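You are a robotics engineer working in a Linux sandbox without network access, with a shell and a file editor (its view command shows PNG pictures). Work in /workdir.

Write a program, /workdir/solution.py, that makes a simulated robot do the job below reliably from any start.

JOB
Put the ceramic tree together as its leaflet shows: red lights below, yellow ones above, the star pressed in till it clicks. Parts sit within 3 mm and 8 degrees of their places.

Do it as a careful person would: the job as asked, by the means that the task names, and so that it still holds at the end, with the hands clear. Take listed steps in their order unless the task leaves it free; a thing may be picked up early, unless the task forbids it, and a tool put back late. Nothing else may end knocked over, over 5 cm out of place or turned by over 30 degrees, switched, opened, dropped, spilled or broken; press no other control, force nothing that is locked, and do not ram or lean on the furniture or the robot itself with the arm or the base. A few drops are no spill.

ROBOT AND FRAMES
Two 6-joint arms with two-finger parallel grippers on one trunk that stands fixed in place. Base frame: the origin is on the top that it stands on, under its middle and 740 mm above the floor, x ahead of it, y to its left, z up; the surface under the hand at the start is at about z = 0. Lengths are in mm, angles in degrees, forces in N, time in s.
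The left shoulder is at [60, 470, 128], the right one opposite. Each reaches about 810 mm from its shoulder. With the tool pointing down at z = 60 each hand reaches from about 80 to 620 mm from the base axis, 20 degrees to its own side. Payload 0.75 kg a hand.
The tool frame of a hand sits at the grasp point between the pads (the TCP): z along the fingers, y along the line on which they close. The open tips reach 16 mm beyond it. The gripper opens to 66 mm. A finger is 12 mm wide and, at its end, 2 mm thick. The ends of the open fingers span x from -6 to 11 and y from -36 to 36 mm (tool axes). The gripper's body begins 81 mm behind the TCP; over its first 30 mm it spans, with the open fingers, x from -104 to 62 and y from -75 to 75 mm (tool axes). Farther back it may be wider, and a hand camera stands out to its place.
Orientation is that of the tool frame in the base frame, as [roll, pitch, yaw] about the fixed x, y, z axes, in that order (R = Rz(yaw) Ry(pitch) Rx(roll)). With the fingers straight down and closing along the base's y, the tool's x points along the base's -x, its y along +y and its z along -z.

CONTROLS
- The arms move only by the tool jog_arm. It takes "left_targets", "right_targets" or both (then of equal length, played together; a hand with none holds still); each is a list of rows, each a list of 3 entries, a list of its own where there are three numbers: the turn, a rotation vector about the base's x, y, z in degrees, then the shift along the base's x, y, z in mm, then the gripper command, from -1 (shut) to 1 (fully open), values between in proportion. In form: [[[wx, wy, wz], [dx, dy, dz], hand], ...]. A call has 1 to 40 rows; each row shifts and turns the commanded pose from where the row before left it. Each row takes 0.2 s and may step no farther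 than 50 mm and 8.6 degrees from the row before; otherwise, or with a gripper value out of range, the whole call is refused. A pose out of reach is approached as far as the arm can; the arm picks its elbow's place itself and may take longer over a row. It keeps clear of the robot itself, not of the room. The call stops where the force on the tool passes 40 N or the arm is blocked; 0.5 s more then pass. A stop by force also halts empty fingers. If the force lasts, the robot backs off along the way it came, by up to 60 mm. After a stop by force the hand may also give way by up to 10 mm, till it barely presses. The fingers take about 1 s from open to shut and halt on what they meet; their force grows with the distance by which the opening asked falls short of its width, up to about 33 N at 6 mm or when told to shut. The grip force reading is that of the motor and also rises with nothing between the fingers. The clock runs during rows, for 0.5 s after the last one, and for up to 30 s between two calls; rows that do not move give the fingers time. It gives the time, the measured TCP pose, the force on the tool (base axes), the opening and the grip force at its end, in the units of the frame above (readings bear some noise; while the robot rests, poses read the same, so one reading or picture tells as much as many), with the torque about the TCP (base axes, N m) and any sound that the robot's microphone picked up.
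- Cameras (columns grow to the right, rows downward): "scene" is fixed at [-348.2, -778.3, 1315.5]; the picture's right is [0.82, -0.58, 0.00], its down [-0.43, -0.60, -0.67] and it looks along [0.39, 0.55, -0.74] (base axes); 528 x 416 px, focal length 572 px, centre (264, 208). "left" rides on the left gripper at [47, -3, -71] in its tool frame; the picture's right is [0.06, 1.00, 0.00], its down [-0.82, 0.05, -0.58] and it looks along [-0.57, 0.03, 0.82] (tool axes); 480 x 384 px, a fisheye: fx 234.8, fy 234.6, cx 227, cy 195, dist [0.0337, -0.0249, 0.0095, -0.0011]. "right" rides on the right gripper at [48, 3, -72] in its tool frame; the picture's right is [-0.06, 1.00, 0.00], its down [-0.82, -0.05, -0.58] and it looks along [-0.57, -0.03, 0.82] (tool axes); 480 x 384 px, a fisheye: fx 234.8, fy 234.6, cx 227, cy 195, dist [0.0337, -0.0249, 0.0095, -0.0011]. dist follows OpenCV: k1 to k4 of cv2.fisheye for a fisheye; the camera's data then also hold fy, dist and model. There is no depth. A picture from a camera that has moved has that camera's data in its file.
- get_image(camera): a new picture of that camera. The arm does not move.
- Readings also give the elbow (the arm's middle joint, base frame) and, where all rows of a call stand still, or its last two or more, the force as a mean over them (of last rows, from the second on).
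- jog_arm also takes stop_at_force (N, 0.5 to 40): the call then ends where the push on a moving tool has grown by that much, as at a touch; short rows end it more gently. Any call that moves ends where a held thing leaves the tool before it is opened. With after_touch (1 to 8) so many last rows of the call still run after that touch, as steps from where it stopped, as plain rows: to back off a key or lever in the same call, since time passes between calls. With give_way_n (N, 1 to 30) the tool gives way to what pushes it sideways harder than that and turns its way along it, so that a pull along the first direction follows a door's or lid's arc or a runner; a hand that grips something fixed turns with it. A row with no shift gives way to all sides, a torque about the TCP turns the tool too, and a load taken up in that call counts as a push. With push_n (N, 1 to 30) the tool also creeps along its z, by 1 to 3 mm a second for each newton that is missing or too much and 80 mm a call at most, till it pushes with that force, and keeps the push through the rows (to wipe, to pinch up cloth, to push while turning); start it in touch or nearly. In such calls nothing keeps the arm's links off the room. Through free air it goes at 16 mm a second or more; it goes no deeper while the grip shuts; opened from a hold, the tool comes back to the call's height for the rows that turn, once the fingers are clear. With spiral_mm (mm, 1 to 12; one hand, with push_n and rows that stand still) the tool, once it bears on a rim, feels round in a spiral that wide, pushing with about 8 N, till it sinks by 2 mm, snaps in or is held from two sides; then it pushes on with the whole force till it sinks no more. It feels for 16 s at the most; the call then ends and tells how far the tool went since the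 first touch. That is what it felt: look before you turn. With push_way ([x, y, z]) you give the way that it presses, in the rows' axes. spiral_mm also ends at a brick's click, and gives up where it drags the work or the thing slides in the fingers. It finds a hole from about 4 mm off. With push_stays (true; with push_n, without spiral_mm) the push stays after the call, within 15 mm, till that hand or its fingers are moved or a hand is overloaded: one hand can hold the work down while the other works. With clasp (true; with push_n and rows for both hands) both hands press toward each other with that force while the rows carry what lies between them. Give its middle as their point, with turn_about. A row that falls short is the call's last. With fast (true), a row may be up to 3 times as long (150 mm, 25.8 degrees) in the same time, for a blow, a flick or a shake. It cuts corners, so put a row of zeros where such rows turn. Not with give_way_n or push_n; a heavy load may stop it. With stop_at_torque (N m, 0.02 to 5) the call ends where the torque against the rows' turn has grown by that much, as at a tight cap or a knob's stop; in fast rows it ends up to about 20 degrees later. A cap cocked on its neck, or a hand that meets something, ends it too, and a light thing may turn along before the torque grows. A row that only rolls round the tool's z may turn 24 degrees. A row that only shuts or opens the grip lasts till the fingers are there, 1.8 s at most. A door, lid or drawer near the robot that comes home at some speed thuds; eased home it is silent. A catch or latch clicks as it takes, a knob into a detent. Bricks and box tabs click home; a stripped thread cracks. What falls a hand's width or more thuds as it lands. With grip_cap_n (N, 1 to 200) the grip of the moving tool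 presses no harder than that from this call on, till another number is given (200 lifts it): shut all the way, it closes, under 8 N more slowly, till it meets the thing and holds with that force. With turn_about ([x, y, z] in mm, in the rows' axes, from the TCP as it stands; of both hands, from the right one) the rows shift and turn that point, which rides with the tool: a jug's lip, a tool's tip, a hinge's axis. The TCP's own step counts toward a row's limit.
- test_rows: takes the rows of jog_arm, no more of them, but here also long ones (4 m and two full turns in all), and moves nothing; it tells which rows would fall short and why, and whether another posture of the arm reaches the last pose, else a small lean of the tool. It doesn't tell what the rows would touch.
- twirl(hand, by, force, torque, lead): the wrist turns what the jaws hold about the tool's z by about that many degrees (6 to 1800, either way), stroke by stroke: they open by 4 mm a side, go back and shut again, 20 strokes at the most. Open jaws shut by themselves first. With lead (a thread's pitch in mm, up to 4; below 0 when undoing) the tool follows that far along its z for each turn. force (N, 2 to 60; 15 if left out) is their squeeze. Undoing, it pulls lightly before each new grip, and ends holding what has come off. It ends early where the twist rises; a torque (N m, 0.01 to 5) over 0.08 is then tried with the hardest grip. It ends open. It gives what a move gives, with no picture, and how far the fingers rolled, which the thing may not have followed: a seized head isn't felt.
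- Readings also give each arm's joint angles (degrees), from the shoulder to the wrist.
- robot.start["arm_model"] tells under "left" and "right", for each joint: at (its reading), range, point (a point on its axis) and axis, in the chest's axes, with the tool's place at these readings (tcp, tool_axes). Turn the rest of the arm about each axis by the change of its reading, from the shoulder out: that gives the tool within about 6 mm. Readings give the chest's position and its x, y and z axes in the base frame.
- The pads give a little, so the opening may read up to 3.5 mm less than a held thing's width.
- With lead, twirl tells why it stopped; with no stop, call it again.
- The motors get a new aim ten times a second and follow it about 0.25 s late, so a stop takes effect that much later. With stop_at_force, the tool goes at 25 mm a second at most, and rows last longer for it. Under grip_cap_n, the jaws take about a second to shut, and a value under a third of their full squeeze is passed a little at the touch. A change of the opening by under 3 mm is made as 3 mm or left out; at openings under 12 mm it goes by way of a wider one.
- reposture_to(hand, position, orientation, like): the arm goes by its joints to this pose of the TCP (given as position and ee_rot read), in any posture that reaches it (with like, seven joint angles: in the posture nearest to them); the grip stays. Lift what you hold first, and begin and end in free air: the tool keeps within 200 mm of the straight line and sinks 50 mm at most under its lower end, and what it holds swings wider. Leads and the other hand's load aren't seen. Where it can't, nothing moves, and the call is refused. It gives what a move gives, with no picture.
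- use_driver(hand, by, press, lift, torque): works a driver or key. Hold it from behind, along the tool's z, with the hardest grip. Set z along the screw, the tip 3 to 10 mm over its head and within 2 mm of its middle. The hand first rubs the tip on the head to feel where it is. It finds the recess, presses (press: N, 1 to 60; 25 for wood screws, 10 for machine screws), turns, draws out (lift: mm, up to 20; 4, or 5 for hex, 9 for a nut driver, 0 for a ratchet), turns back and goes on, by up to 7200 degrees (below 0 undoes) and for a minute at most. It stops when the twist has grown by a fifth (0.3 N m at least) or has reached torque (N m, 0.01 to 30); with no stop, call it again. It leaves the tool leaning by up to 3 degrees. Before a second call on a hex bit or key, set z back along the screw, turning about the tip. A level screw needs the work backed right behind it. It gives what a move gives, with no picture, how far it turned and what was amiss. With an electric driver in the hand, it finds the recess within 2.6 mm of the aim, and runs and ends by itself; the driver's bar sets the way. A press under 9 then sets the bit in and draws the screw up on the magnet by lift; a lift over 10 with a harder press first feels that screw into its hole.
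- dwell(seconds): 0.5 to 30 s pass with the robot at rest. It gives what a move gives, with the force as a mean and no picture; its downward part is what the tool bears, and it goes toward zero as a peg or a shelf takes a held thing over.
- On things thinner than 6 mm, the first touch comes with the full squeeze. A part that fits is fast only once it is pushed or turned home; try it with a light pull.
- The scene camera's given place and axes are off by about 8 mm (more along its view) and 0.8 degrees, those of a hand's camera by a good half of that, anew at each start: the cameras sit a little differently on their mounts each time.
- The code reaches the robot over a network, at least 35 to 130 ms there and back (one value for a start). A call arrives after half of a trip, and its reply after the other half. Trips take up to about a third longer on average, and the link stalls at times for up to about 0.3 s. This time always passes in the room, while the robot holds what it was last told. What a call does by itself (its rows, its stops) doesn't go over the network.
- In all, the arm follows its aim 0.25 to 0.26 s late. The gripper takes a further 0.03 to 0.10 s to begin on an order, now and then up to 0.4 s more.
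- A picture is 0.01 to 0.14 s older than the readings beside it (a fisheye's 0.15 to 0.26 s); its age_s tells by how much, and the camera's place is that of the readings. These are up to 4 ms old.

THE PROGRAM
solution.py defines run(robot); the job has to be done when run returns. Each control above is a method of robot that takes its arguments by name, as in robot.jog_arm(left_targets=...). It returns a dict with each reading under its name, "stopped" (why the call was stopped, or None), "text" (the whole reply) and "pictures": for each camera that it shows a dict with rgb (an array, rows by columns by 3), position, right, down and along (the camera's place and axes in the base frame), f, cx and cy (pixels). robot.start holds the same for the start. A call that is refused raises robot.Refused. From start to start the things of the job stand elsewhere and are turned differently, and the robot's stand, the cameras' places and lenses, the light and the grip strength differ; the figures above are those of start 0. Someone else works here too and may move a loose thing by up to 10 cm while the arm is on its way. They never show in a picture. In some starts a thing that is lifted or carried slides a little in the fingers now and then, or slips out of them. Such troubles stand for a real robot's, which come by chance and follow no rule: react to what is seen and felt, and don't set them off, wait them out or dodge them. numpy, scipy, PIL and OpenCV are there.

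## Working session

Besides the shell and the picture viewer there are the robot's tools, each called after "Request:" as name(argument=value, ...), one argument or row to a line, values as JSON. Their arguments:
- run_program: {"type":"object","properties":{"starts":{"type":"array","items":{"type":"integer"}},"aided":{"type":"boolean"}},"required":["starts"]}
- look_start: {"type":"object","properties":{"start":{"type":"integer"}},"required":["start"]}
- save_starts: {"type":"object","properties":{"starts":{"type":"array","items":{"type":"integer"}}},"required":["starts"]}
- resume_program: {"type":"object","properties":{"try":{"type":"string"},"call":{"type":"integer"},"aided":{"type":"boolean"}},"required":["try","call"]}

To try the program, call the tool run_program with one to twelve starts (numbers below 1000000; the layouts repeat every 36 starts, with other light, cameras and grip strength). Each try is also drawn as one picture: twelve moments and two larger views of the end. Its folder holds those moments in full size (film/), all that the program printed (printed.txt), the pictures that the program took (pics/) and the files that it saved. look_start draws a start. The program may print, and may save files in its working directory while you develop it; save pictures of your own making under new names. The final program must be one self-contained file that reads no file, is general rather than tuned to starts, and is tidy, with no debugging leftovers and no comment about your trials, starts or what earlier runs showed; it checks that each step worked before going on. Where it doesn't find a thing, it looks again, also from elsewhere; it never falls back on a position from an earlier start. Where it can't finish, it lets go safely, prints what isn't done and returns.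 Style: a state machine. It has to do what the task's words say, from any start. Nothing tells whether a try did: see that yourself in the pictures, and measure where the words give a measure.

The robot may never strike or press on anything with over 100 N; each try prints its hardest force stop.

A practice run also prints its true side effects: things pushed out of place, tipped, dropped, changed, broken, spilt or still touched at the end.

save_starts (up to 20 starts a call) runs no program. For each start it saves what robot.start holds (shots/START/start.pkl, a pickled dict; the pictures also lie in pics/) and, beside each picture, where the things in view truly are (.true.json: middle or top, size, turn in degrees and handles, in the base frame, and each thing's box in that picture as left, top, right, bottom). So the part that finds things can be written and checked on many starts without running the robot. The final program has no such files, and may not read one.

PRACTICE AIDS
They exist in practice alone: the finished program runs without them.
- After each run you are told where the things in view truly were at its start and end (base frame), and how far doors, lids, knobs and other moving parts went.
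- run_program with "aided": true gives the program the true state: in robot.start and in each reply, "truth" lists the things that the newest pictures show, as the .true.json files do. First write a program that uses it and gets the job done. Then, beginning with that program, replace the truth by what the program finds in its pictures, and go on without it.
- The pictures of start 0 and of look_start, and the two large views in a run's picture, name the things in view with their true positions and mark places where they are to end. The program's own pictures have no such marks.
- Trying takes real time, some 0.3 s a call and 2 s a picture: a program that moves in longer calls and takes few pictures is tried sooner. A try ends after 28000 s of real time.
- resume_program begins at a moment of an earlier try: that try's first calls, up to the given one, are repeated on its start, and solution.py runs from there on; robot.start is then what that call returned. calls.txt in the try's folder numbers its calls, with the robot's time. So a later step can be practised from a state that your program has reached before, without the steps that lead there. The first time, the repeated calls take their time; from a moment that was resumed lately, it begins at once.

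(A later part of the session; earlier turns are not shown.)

```bash
cd /workdir && cat fin.sh && ./fin.sh && awk 'length>120' solution.py | head; grep -n "NOTES" solution.py | head; wc -l solution.py; python3 -m pyflakes solution.py 2>&1 | head; diff <(cat solution_044_045.py) solution.py
```

```text
#!/bin/bash
# fin.sh: the clean build
cd /workdir; cat src/[a-h]_*.py | grep -v 'NOTES\.' > solution.py; python3 -m py_compile solution.py
2139 solution.py
python3.13: No module named pyflakes
355a356
> STAR_ON_EDGE = [shift(z=18.2) @ turn(1, angle) @ shift(z=-34.3) for angle in (72, 144)]  # standing on two points
726,728c727,729
< def resting_guesses(view, shape, blob, place, hidden=False):
<     """The shape's resting poses, standing or lying, with the best match to the blob first."""
<     rests = [turn(2, yaw) @ shape.lying for yaw in range(0, 360, 12)] + [np.eye(4)] * (shape in (RED, YELLOW))
---
> def resting_guesses(view, shape, blob, place, hidden=False, ways=None):
>     """The shape's resting poses, standing, lying or in the given ways, with the best match to the blob first."""
>     rests = [turn(2, yaw) @ way for way in ways or [shape.lying] for yaw in range(0, 360, 12)]
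730c731
<     for rest in rests:
---
>     for rest in rests + [np.eye(4)] * (shape in (RED, YELLOW)):
741c742
< def fit_peg(view, shape, blob, place):
---
> def fit_peg(view, shape, blob, place, ways=None):
744c745
<                    for pose in resting_guesses(view, shape, blob, place)[:8])
---
>                    for pose in resting_guesses(view, shape, blob, place, ways=ways)[:8])
805,806c806,809
<         fits = [fit_peg(view, shape, blob, place) for blob, place in peg_blobs(view, shape)
<                 if length(place - carry(pose, shape.middle)) < 25]
---
>         blobs = [(blob, place) for blob, place in peg_blobs(view, shape)
>                  if length(place - carry(pose, shape.middle)) < 20 + shape.radius]
>         fits = [fit_peg(view, shape, *blob) for blob in blobs]
>         on_edge = (fit_peg(view, shape, *blob, STAR_ON_EDGE) for blob in blobs if shape is STAR)
808c811,812
<         return best_of(filter(convincing, fits)) or best_of(filter(None, propped))
---
>         return (best_of([*filter(convincing, fits), *(fit for fit in on_edge if fit.quality > 0.87)])
>                 or best_of(filter(None, propped)))
1183a1188,1192
> def cells_near(view):
>     """The cells on which the view looks down steeply."""
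>     return length(CELLS - view.camera[:2, 3]) < 1.3 * view.camera[2, 3]
> 
> 
1198c1207
<         self.bare, self.timber, self.block = np.zeros((3,) + CELLS.shape[:2], bool)
---
>         self.bare, self.timber, self.block, self.near_brass = np.zeros((4,) + CELLS.shape[:2], bool)
1249a1259,1265
>     def note_brass(self, view):
>         """Take note of yellow things that are too large for a part of the tree: their knobs look like lights."""
>         _, yellow = from_above(view, 17, view.colour("yellow"))
>         _, patches, stats, _ = cv2.connectedComponentsWithStats(grow(yellow & cells_near(view), 1).astype(np.uint8))
>         large = np.r_[False, CELL * length(stats[1:, 2:4]) > 150]
>         self.near_brass |= grow(large[patches], 33)
> 
1251c1267
<         near = length(CELLS - view.camera[:2, 3]) < 1.3 * view.camera[2, 3]
---
>         near = cells_near(view)
1269c1285,1286
<             if doubted or behind[blob].mean() > 0.6 or (place[:2] < self.NEAR_RIGHT_CORNER).any():
---
>             foreign = (place[:2] < self.NEAR_RIGHT_CORNER).any() or self.near_brass[cell_of(place)]
>             if doubted or foreign or behind[blob].mean() > 0.6:
1631a1649,1650
>         for view in views:
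>             self.room.note_brass(view)
```

```bash
cd /workdir && ls runs | tail -8; ls runs/047_start7; for d in runs/047_start*; do echo == $d; tail -n 25 $d/trace.txt | cut -c1-200; done
```

```text
045_start334
045_start335
047_start0
047_start1
047_start10
047_start11
047_start4
047_start7
calls.txt
film
film.png
pics
printed.txt
rec.pkl
solution.py
trace.txt
views.pkl
== runs/047_start0
  27 survey    star         right cpu 11.5 cost 0.0 at [298. -42. 270.] 
  30 choose    star         left cpu 0.5 cost 7.9 at [257. 239. 127.] 
  32 inspect   star         left cpu 0.6 cost 4.3 at [ 236. -133.   83.] [at [ 216. -169.    6.] lean 94 grip 288 4 ]
  46 grasp     star         left cpu 0.3 cost 4.3 at [ 213. -153.   61.] 
  58 deliver   star         left cpu 0.1 cost 4.3 at [387. 500.  83.] !! dev stood at [380. 508.  17.] lean 72
  61 recover   star         left cpu 0.0 cost 4.3 at [389. 499. 115.] 
  61 choose    star         left cpu 0.0 cost 4.3 at [389. 499. 115.] 
  65 search    star         left cpu 0.6 cost 4.3 at [324. 181. 170.] 
  65 choose    star         left cpu 0.0 cost 5.7 at [324. 181. 170.] 
  67 inspect   star         left cpu 1.8 cost 10.2 at [431. 482.  66.] [at [382. 510.  17.] lean 72 grip 288 10 ]
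  80 grasp     star         left cpu 0.3 cost 10.2 at [389. 497.  74.] 
  80 deliver   star         left cpu 0.0 cost 10.2 at [389. 497.  74.] 
 106 set_down  star         left cpu 0.5 cost 10.2 at [425. 433.  62.] 
 106 choose    star         left cpu 0.1 cost 0.7 at [425. 433.  62.] 
 108 inspect   star         left cpu 0.3 cost 0.7 at [453. 416.  90.] [at [416. 421.   6.] lean 94 grip 0 1 ]
 120 grasp     star         left cpu 0.3 cost 0.7 at [411. 430.  64.] 
 120 deliver   star         left cpu 0.1 cost 0.7 at [411. 430.  64.] 
 133 set_down  star         left cpu 0.5 cost 0.7 at [407. 431.  65.] 
 133 give_up   star         left cpu 0.5 cost 0.7 at [407. 431.  65.] 
 135 finish    star         left cpu 0.0 cost 0.7 at [305. 500. 311.] 
== runs/047_start1
  27 survey    star         right cpu 11.8 cost 0.0 at [297. -41. 265.] 
  30 choose    star         left cpu 0.5 cost 4.1 at [222. 281. 121.] 
  32 inspect   star         left cpu 0.6 cost 5.5 at [ 161. -116.  100.] [at [ 160. -175.    6.] lean 94 grip 216 6 ]
  32 choose    star         left cpu 0.2 cost 5.4 at [ 161. -116.  100.] 
  37 inspect   star         right cpu 0.6 cost 3.2 at [ 199. -186.   82.] [at [ 162. -175.    6.] lean 94 grip 216 3 ]
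  50 grasp     star         right cpu 0.3 cost 3.2 at [ 156. -166.   63.] 
  61 deliver   star         right cpu 0.1 cost 3.2 at [ 120. -126.   78.] !! dev stood at [ 112. -116.   20.] lean 144
  64 recover   star         right cpu 0.0 cost 3.2 at [ 121. -126.  110.] 
  64 choose    star         right cpu 0.0 cost 3.2 at [ 121. -126.  110.] 
  68 search    star         left cpu 0.4 cost 3.2 at [239.  21. 182.] 
  68 choose    star         left cpu 0.0 cost 1.1 at [239.  21. 182.] 
  73 inspect   star         right cpu 1.9 cost 10.4 at [ 158. -151.   83.] [at [ 113. -116.   20.] lean 144 grip 216 10 ]
  85 grasp     star         right cpu 0.3 cost 10.4 at [ 117. -124.   79.] 
  85 deliver   star         right cpu 0.0 cost 10.4 at [ 117. -124.   79.] 
 111 set_down  star         right cpu 0.5 cost 10.4 at [ 190. -168.   61.] 
 111 choose    star         right cpu 0.0 cost 1.1 at [ 190. -168.   61.] 
 113 inspect   star         right cpu 0.3 cost 1.1 at [ 220. -202.   81.] [at [ 202. -178.    6.] lean 94 grip 0 1 ]
 125 grasp     star         right cpu 0.3 cost 1.1 at [ 204. -187.   62.] 
 125 deliver   star         right cpu 0.1 cost 1.1 at [ 204. -187.   62.] 
 139 set_down  star         right cpu 0.5 cost 1.1 at [ 118. -140.   63.] 
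 139 give_up   star         right cpu 0.5 cost 1.1 at [ 118. -140.   63.] 
 142 finish    star         right cpu 0.1 cost 1.1 at [ 302. -501.  311.] 
== runs/047_start10
  27 survey    star         right cpu 12.6 cost 0.0 at [298. -36. 274.] 
  30 choose    star         left cpu 0.7 cost 6.0 at [301. 214. 121.] 
  33 inspect   star         right cpu 0.4 cost 3.9 at [ 375. -258.   76.] [at [ 347. -190.    6.] lean 94 grip 216 4 ]
  47 grasp     star         right cpu 0.3 cost 3.9 at [ 356. -193.   61.] 
  58 deliver   star         right cpu 0.1 cost 3.9 at [ 119. -127.   81.] !! dev stood at [ 112. -116.   20.] lean 144
  61 recover   star         right cpu 0.0 cost 3.9 at [ 121. -127.  110.] 
  61 choose    star         right cpu 0.0 cost 3.9 at [ 121. -127.  110.] 
  65 search    star         left cpu 0.5 cost 3.9 at [234.  19. 180.] 
  65 choose    star         left cpu 0.0 cost 0.7 at [234.  19. 180.] 
  67 inspect   star         left cpu 1.8 cost 10.7 at [ 102. -111.  100.] [at [ 114. -115.   20.] lean 144 grip 216 11 ]
  67 choose    star         left cpu 1.2 cost 10.7 at [ 102. -111.  100.] 
  72 inspect   star         right cpu 1.5 cost 10.7 at [ 169. -136.  108.] [at [ 114. -115.   20.] lean 144 grip 216 11 ]
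  84 grasp     star         right cpu 0.3 cost 10.7 at [ 116. -124.   82.] 
  84 deliver   star         right cpu 0.0 cost 10.7 at [ 116. -124.   82.] 
 111 set_down  star         right cpu 0.6 cost 10.7 at [ 127. -145.   62.] 
 111 choose    star         right cpu 0.0 cost 0.7 at [ 127. -145.   62.] 
 113 inspect   star         right cpu 0.3 cost 0.7 at [ 102. -190.   76.] [at [ 113. -152.    6.] lean 94 grip 0 1 ]
 126 grasp     star         right cpu 0.3 cost 0.7 at [ 103. -153.   64.] 
 126 deliver   star         right cpu 0.0 cost 0.7 at [ 103. -153.   64.] 
 129 set_down  star         right cpu 0.5 cost 0.7 at [ 120. -162.   63.] !! it has swung in the fingers
 135 give_up   star         right cpu 0.5 cost 0.7 at [ 119. -161.   27.] 
 138 finish    star         right cpu 0.8 cost 0.7 at [ 302. -501.  311.] [risk 16]
== runs/047_start11
  28 survey    star         right cpu 12.2 cost 0.0 at [307. -40. 273.] 
  31 choose    star         left cpu 0.5 cost 18.9 at [283. 351. 101.] 
  34 inspect   star         right cpu 0.5 cost 6.5 at [ 382. -133.   73.] [at [395. -84.   6.] lean 94 grip 216 7 ]
  46 grasp     star         right cpu 0.6 cost 6.5 at [385. -90.  62.] 
  56 deliver   star         right cpu 0.1 cost 6.5 at [119. -90.  85.] !! dev stood at [112. -80.  20.] lean 144
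  59 recover   star         right cpu 0.0 cost 6.5 at [119. -88. 117.] 
  59 choose    star         right cpu 0.0 cost 6.5 at [119. -88. 117.] 
  67 search    star         left cpu 0.9 cost 6.5 at [373. 215. 169.] 
  67 choose    star         left cpu 0.0 cost 1.6 at [373. 215. 169.] 
  71 inspect   star         left cpu 2.6 cost 10.4 at [146.  -7.  63.] [at [116. -78.  20.] lean 144 grip 216 10 ]
  71 choose    star         left cpu 1.3 cost 10.4 at [146.  -7.  63.] 
  76 inspect   star         right cpu 1.6 cost 10.3 at [175. -87. 105.] [at [114. -78.  20.] lean 144 grip 216 10 ]
  88 grasp     star         right cpu 0.3 cost 10.3 at [116. -86.  79.] 
  88 deliver   star         right cpu 0.0 cost 10.3 at [116. -86.  79.] 
  99 set_down  star         right cpu 0.5 cost 10.3 at [161.  61.  94.] 
  99 choose    star         right cpu 2.7 cost 0.8 at [161.  61.  94.] 
 105 inspect   star         left cpu 1.4 cost 1.1 at [156. -45.  84.] [at [161.  72.   6.] lean 94 grip 0 1 ]
 117 grasp     star         left cpu 0.3 cost 1.1 at [153.  68.  63.] 
 117 deliver   star         left cpu 0.1 cost 1.1 at [153.  68.  63.] 
 131 set_down  star         left cpu 0.6 cost 1.1 at [103. 120.  64.] 
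 131 give_up   star         left cpu 0.6 cost 1.1 at [103. 120.  64.] 
 133 finish    star         left cpu 0.1 cost 1.1 at [300. 497. 311.] 
== runs/047_start4
  30 choose    star         left cpu 0.5 cost 7.8 at [204. 261. 128.] 
  33 inspect   star         right cpu 0.6 cost 3.9 at [ 415. -214.   73.] [at [ 440. -153.    6.] lean 94 grip 216 4 ]
  46 grasp     star         right cpu 0.5 cost 3.9 at [ 434. -144.   60.] 
  58 deliver   star         right cpu 0.1 cost 3.9 at [ 420. -130.   79.] !! dev stood at [ 409. -125.   20.] lean 144
  61 recover   star         right cpu 0.0 cost 3.9 at [ 421. -130.  115.] 
  61 choose    star         right cpu 1.7 cost 7.2 at [ 421. -130.  115.] 
  72 inspect   star         right cpu 1.2 cost 7.2 at [ 457. -238.  133.] [at [ 316. -215.    6.] lean 94 grip 0 7 LOST]
  72 choose    star         right cpu 3.8 cost 9.1 at [ 457. -238.  133.] 
  74 inspect   star         right cpu 1.5 cost 11.0 at [ 492. -141.   74.] [at [ 411. -124.   19.] lean 144 grip 216 11 ]
  76 grasp     star         right cpu 0.5 cost 11.0 at [ 419. -129.   81.] !! the star is not where it was
  78 recover   star         right cpu 0.0 cost 11.0 at [ 420. -129.  112.] 
  78 choose    star         right cpu 1.0 cost 4.4 at [ 420. -129.  112.] 
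  82 inspect   star         right cpu 0.6 cost 4.4 at [212. -34.  95.] [at [ 295. -120.    6.] lean 94 grip 0 4 LOST]
  82 choose    star         right cpu 1.0 cost 16.7 at [212. -34.  95.] 
  84 inspect   star         right cpu 1.2 cost 16.7 at [ 480. -107.   98.] [at [ 410. -124.   19.] lean 144 grip 216 17 ]
  98 grasp     star         right cpu 0.3 cost 16.7 at [ 422. -132.   70.] 
  98 deliver   star         right cpu 0.0 cost 16.7 at [ 422. -132.   70.] 
 125 set_down  star         right cpu 0.6 cost 16.7 at [ 116. -181.   66.] 
 125 choose    star         right cpu 0.0 cost 0.7 at [ 116. -181.   66.] 
 129 inspect   star         left cpu 0.3 cost 0.6 at [ 121. -160.   87.] [at [ 113. -175.    6.] lean 94 grip 0 1 ]
 141 grasp     star         left cpu 0.2 cost 0.6 at [ 114. -162.   57.] 
 141 deliver   star         left cpu 0.0 cost 0.6 at [ 114. -162.   57.] 
 155 set_down  star         left cpu 0.4 cost 0.6 at [431. 516.  62.] 
 155 give_up   star         left cpu 0.4 cost 0.6 at [431. 516.  62.] 
 158 finish    star         left cpu 0.1 cost 0.6 at [300. 502. 309.] 
== runs/047_start7
  28 survey    star         right cpu 12.6 cost 0.0 at [299. -33. 275.] 
  31 choose    star         left cpu 0.5 cost 5.1 at [255. 299. 112.] 
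  33 inspect   star         left cpu 0.5 cost 3.1 at [336. 206.  82.] [at [344. 156.   6.] lean 94 grip 216 3 ]
  46 grasp     star         left cpu 0.6 cost 3.1 at [338. 145.  63.] 
  58 deliver   star         left cpu 0.1 cost 3.1 at [408. 554.  80.] !! dev stood at [400. 565.  20.] lean 144
  61 recover   star         left cpu 0.0 cost 3.1 at [408. 554. 112.] 
  61 choose    star         left cpu 0.0 cost 3.1 at [408. 554. 112.] 
  63 search    star         left cpu 0.2 cost 3.1 at [435. 498. 178.] 
  63 choose    star         left cpu 1.3 cost 10.1 at [435. 498. 178.] 
  65 inspect   star         left cpu 1.9 cost 10.0 at [415. 509.  83.] [at [400. 567.  20.] lean 144 grip 216 10 ]
  78 grasp     star         left cpu 0.3 cost 10.0 at [405. 558.  80.] 
  78 deliver   star         left cpu 0.0 cost 10.0 at [405. 558.  80.] 
 105 set_down  star         left cpu 0.5 cost 10.0 at [443. 421.  61.] 
 105 choose    star         left cpu 0.0 cost 0.7 at [443. 421.  61.] 
 107 inspect   star         left cpu 0.2 cost 0.7 at [413. 366.  75.] [at [438. 405.   6.] lean 94 grip 0 1 ]
 119 grasp     star         left cpu 0.3 cost 0.7 at [429. 398.  63.] 
 119 deliver   star         left cpu 0.1 cost 0.7 at [429. 398.  63.] 
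 133 set_down  star         left cpu 0.5 cost 0.7 at [429. 397.  64.] 
 133 give_up   star         left cpu 0.5 cost 0.7 at [429. 397.  64.] 
 135 finish    star         left cpu 0.1 cost 0.7 at [304. 499. 311.] 
```

View /workdir/runs/047_start7/film.png

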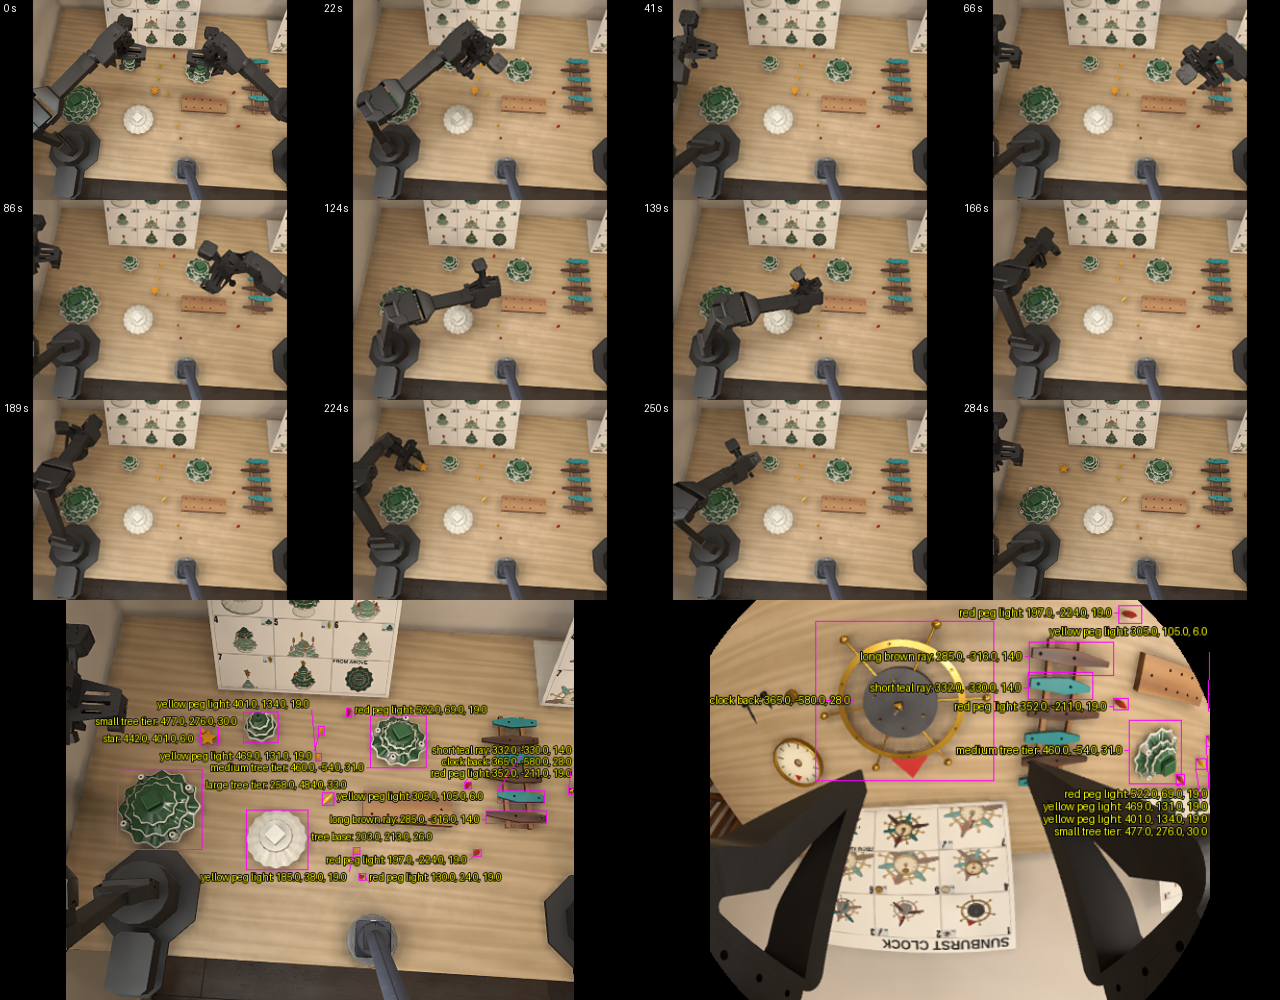

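```bash
cd /workdir && cat x7.py; cat runs/047_start7/printed.txt | head -60; cat runs/047_start7/calls.txt | cut -c1-160 | head -60
```

```text
class Dev(Builder):
    """stands the star on its edge, forgets it, and ends once it is held by its proper grip"""
    MOST_TROUBLES = 8
    def __init__(s, robot):
        super().__init__(robot); st = Step(STAR, BASE, np.array([0, 0, 192.])); s.steps = [st]; s.step = st; s.stood = False
        s.rng = np.random.default_rng(int(abs(robot.start['left_position'][0]) * 10)); s.way = STAR_ON_EDGE[int(s.rng.uniform() < 0.7)]
    def plan_for(s, part):
        if s.stood: return super().plan_for(part)
        P = s.planner(without=part); best = (np.inf,)
        for arm in s.arms.values():
            spots = list(P.free_spots(STAR, [arm]))
            rests = np.array([shift(*spot) @ turn(2, yaw) @ s.way for spot in spots for yaw in range(0, 360, 30)])
            for grip in STAR_GRIPS[1:]:
                holds, costs = P.pick(arm, part, grip)
                if len(holds):
                    up = (s.way @ turn(1, grip.aslant))[2, 2]
                    if abs(up) < 0.95: continue
                    total = costs + P.place(arm, STAR, rests, holds) + s.rng.uniform(0, 2, (len(rests), 1)) + 2 * (arm is not s.arm)
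                    i, j = np.unravel_index(total.argmin(), total.shape)
                    if total[i, j] < best[0]: best = total[i, j], arm, grip, holds[j], rests[i]
        s.rest = best[4]
        return Plan(best[0], part, *best[1:4])
    def deliver(s):
        arm = s.arm; load = arm.load
        if not s.stood:
            s.stood = True; tool = s.rest @ inverse(load.in_hand)
            s.travel(shift(z=40) @ tool); arm.approach(shift(z=4) @ tool, PADS, (8, 4), 1.0); arm.lower(shift(z=-2) @ tool, PADS, 1.5, 1.5)
            arm.set_opening(load.grip.width + 10); arm.rise(50); arm.set_opening(0); s.step.troubles = 0
            raise Trouble(f'dev stood at {carry(s.rest, STAR.middle).round()} lean {lean(s.rest):.0f}')
        after = super().deliver()
        if load.askew or after.__name__ == 'set_down' or not s.plan_for(load).direct: return s.set_down
        print('held properly'); return s.give_up
    def inspect(s):
        try: return super().inspect()
        finally:
            p = s.plan.part
            NOTES.append(f'[at {p.middle.round()} lean {lean(p.pose):.0f} grip {s.plan.grip and s.plan.grip.aslant} {s.plan.cost:.0f} {"" if p in s.room.parts else "LOST"}]')
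star: dev stood at [400. 565.  20.] lean 144
the star has slipped out of the fingers
held properly
Not done: star not in place, star not pressed in.
1 1.5 s reposture_to
2 7.8 s jog_arm
3 10.1 s jog_arm
4 10.3 s get_image
5 12.8 s jog_arm
6 12.9 s get_image
7 21.7 s jog_arm
8 21.8 s get_image
9 26.5 s jog_arm
10 26.6 s get_image
11 35.3 s jog_arm
12 38.4 s jog_arm
13 38.5 s get_image
14 41.2 s jog_arm
15 41.4 s get_image
16 48.3 s jog_arm
17 48.4 s get_image
18 57.2 s jog_arm
19 65.9 s jog_arm
20 67.4 s jog_arm
21 67.5 s get_image
22 76.2 s jog_arm
23 77.7 s jog_arm
24 77.8 s get_image
25 80.3 s jog_arm
26 80.5 s get_image
27 85.6 s jog_arm
28 85.7 s get_image
29 103.2 s jog_arm
30 111.3 s jog_arm
31 111.5 s get_image
32 114.5 s jog_arm
33 114.7 s get_image
34 123.8 s jog_arm
35 127.0 s jog_arm
36 127.2 s get_image
37 129.1 s jog_arm
38 130.1 s jog_arm
39 131.2 s jog_arm
40 132.2 s jog_arm
41 133.2 s jog_arm
42 134.3 s jog_arm
43 135.4 s jog_arm
44 137.1 s jog_arm
45 138.7 s jog_arm
46 138.9 s get_image
47 147.6 s jog_arm
48 151.5 s jog_arm
49 152.9 s jog_arm
50 154.0 s jog_arm
51 155.0 s jog_arm
52 156.1 s jog_arm
53 157.1 s jog_arm
54 158.2 s jog_arm
55 159.2 s jog_arm
56 160.7 s jog_arm
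57 162.3 s jog_arm
58 164.2 s jog_arm
59 165.6 s jog_arm
60 167.1 s jog_arm
```

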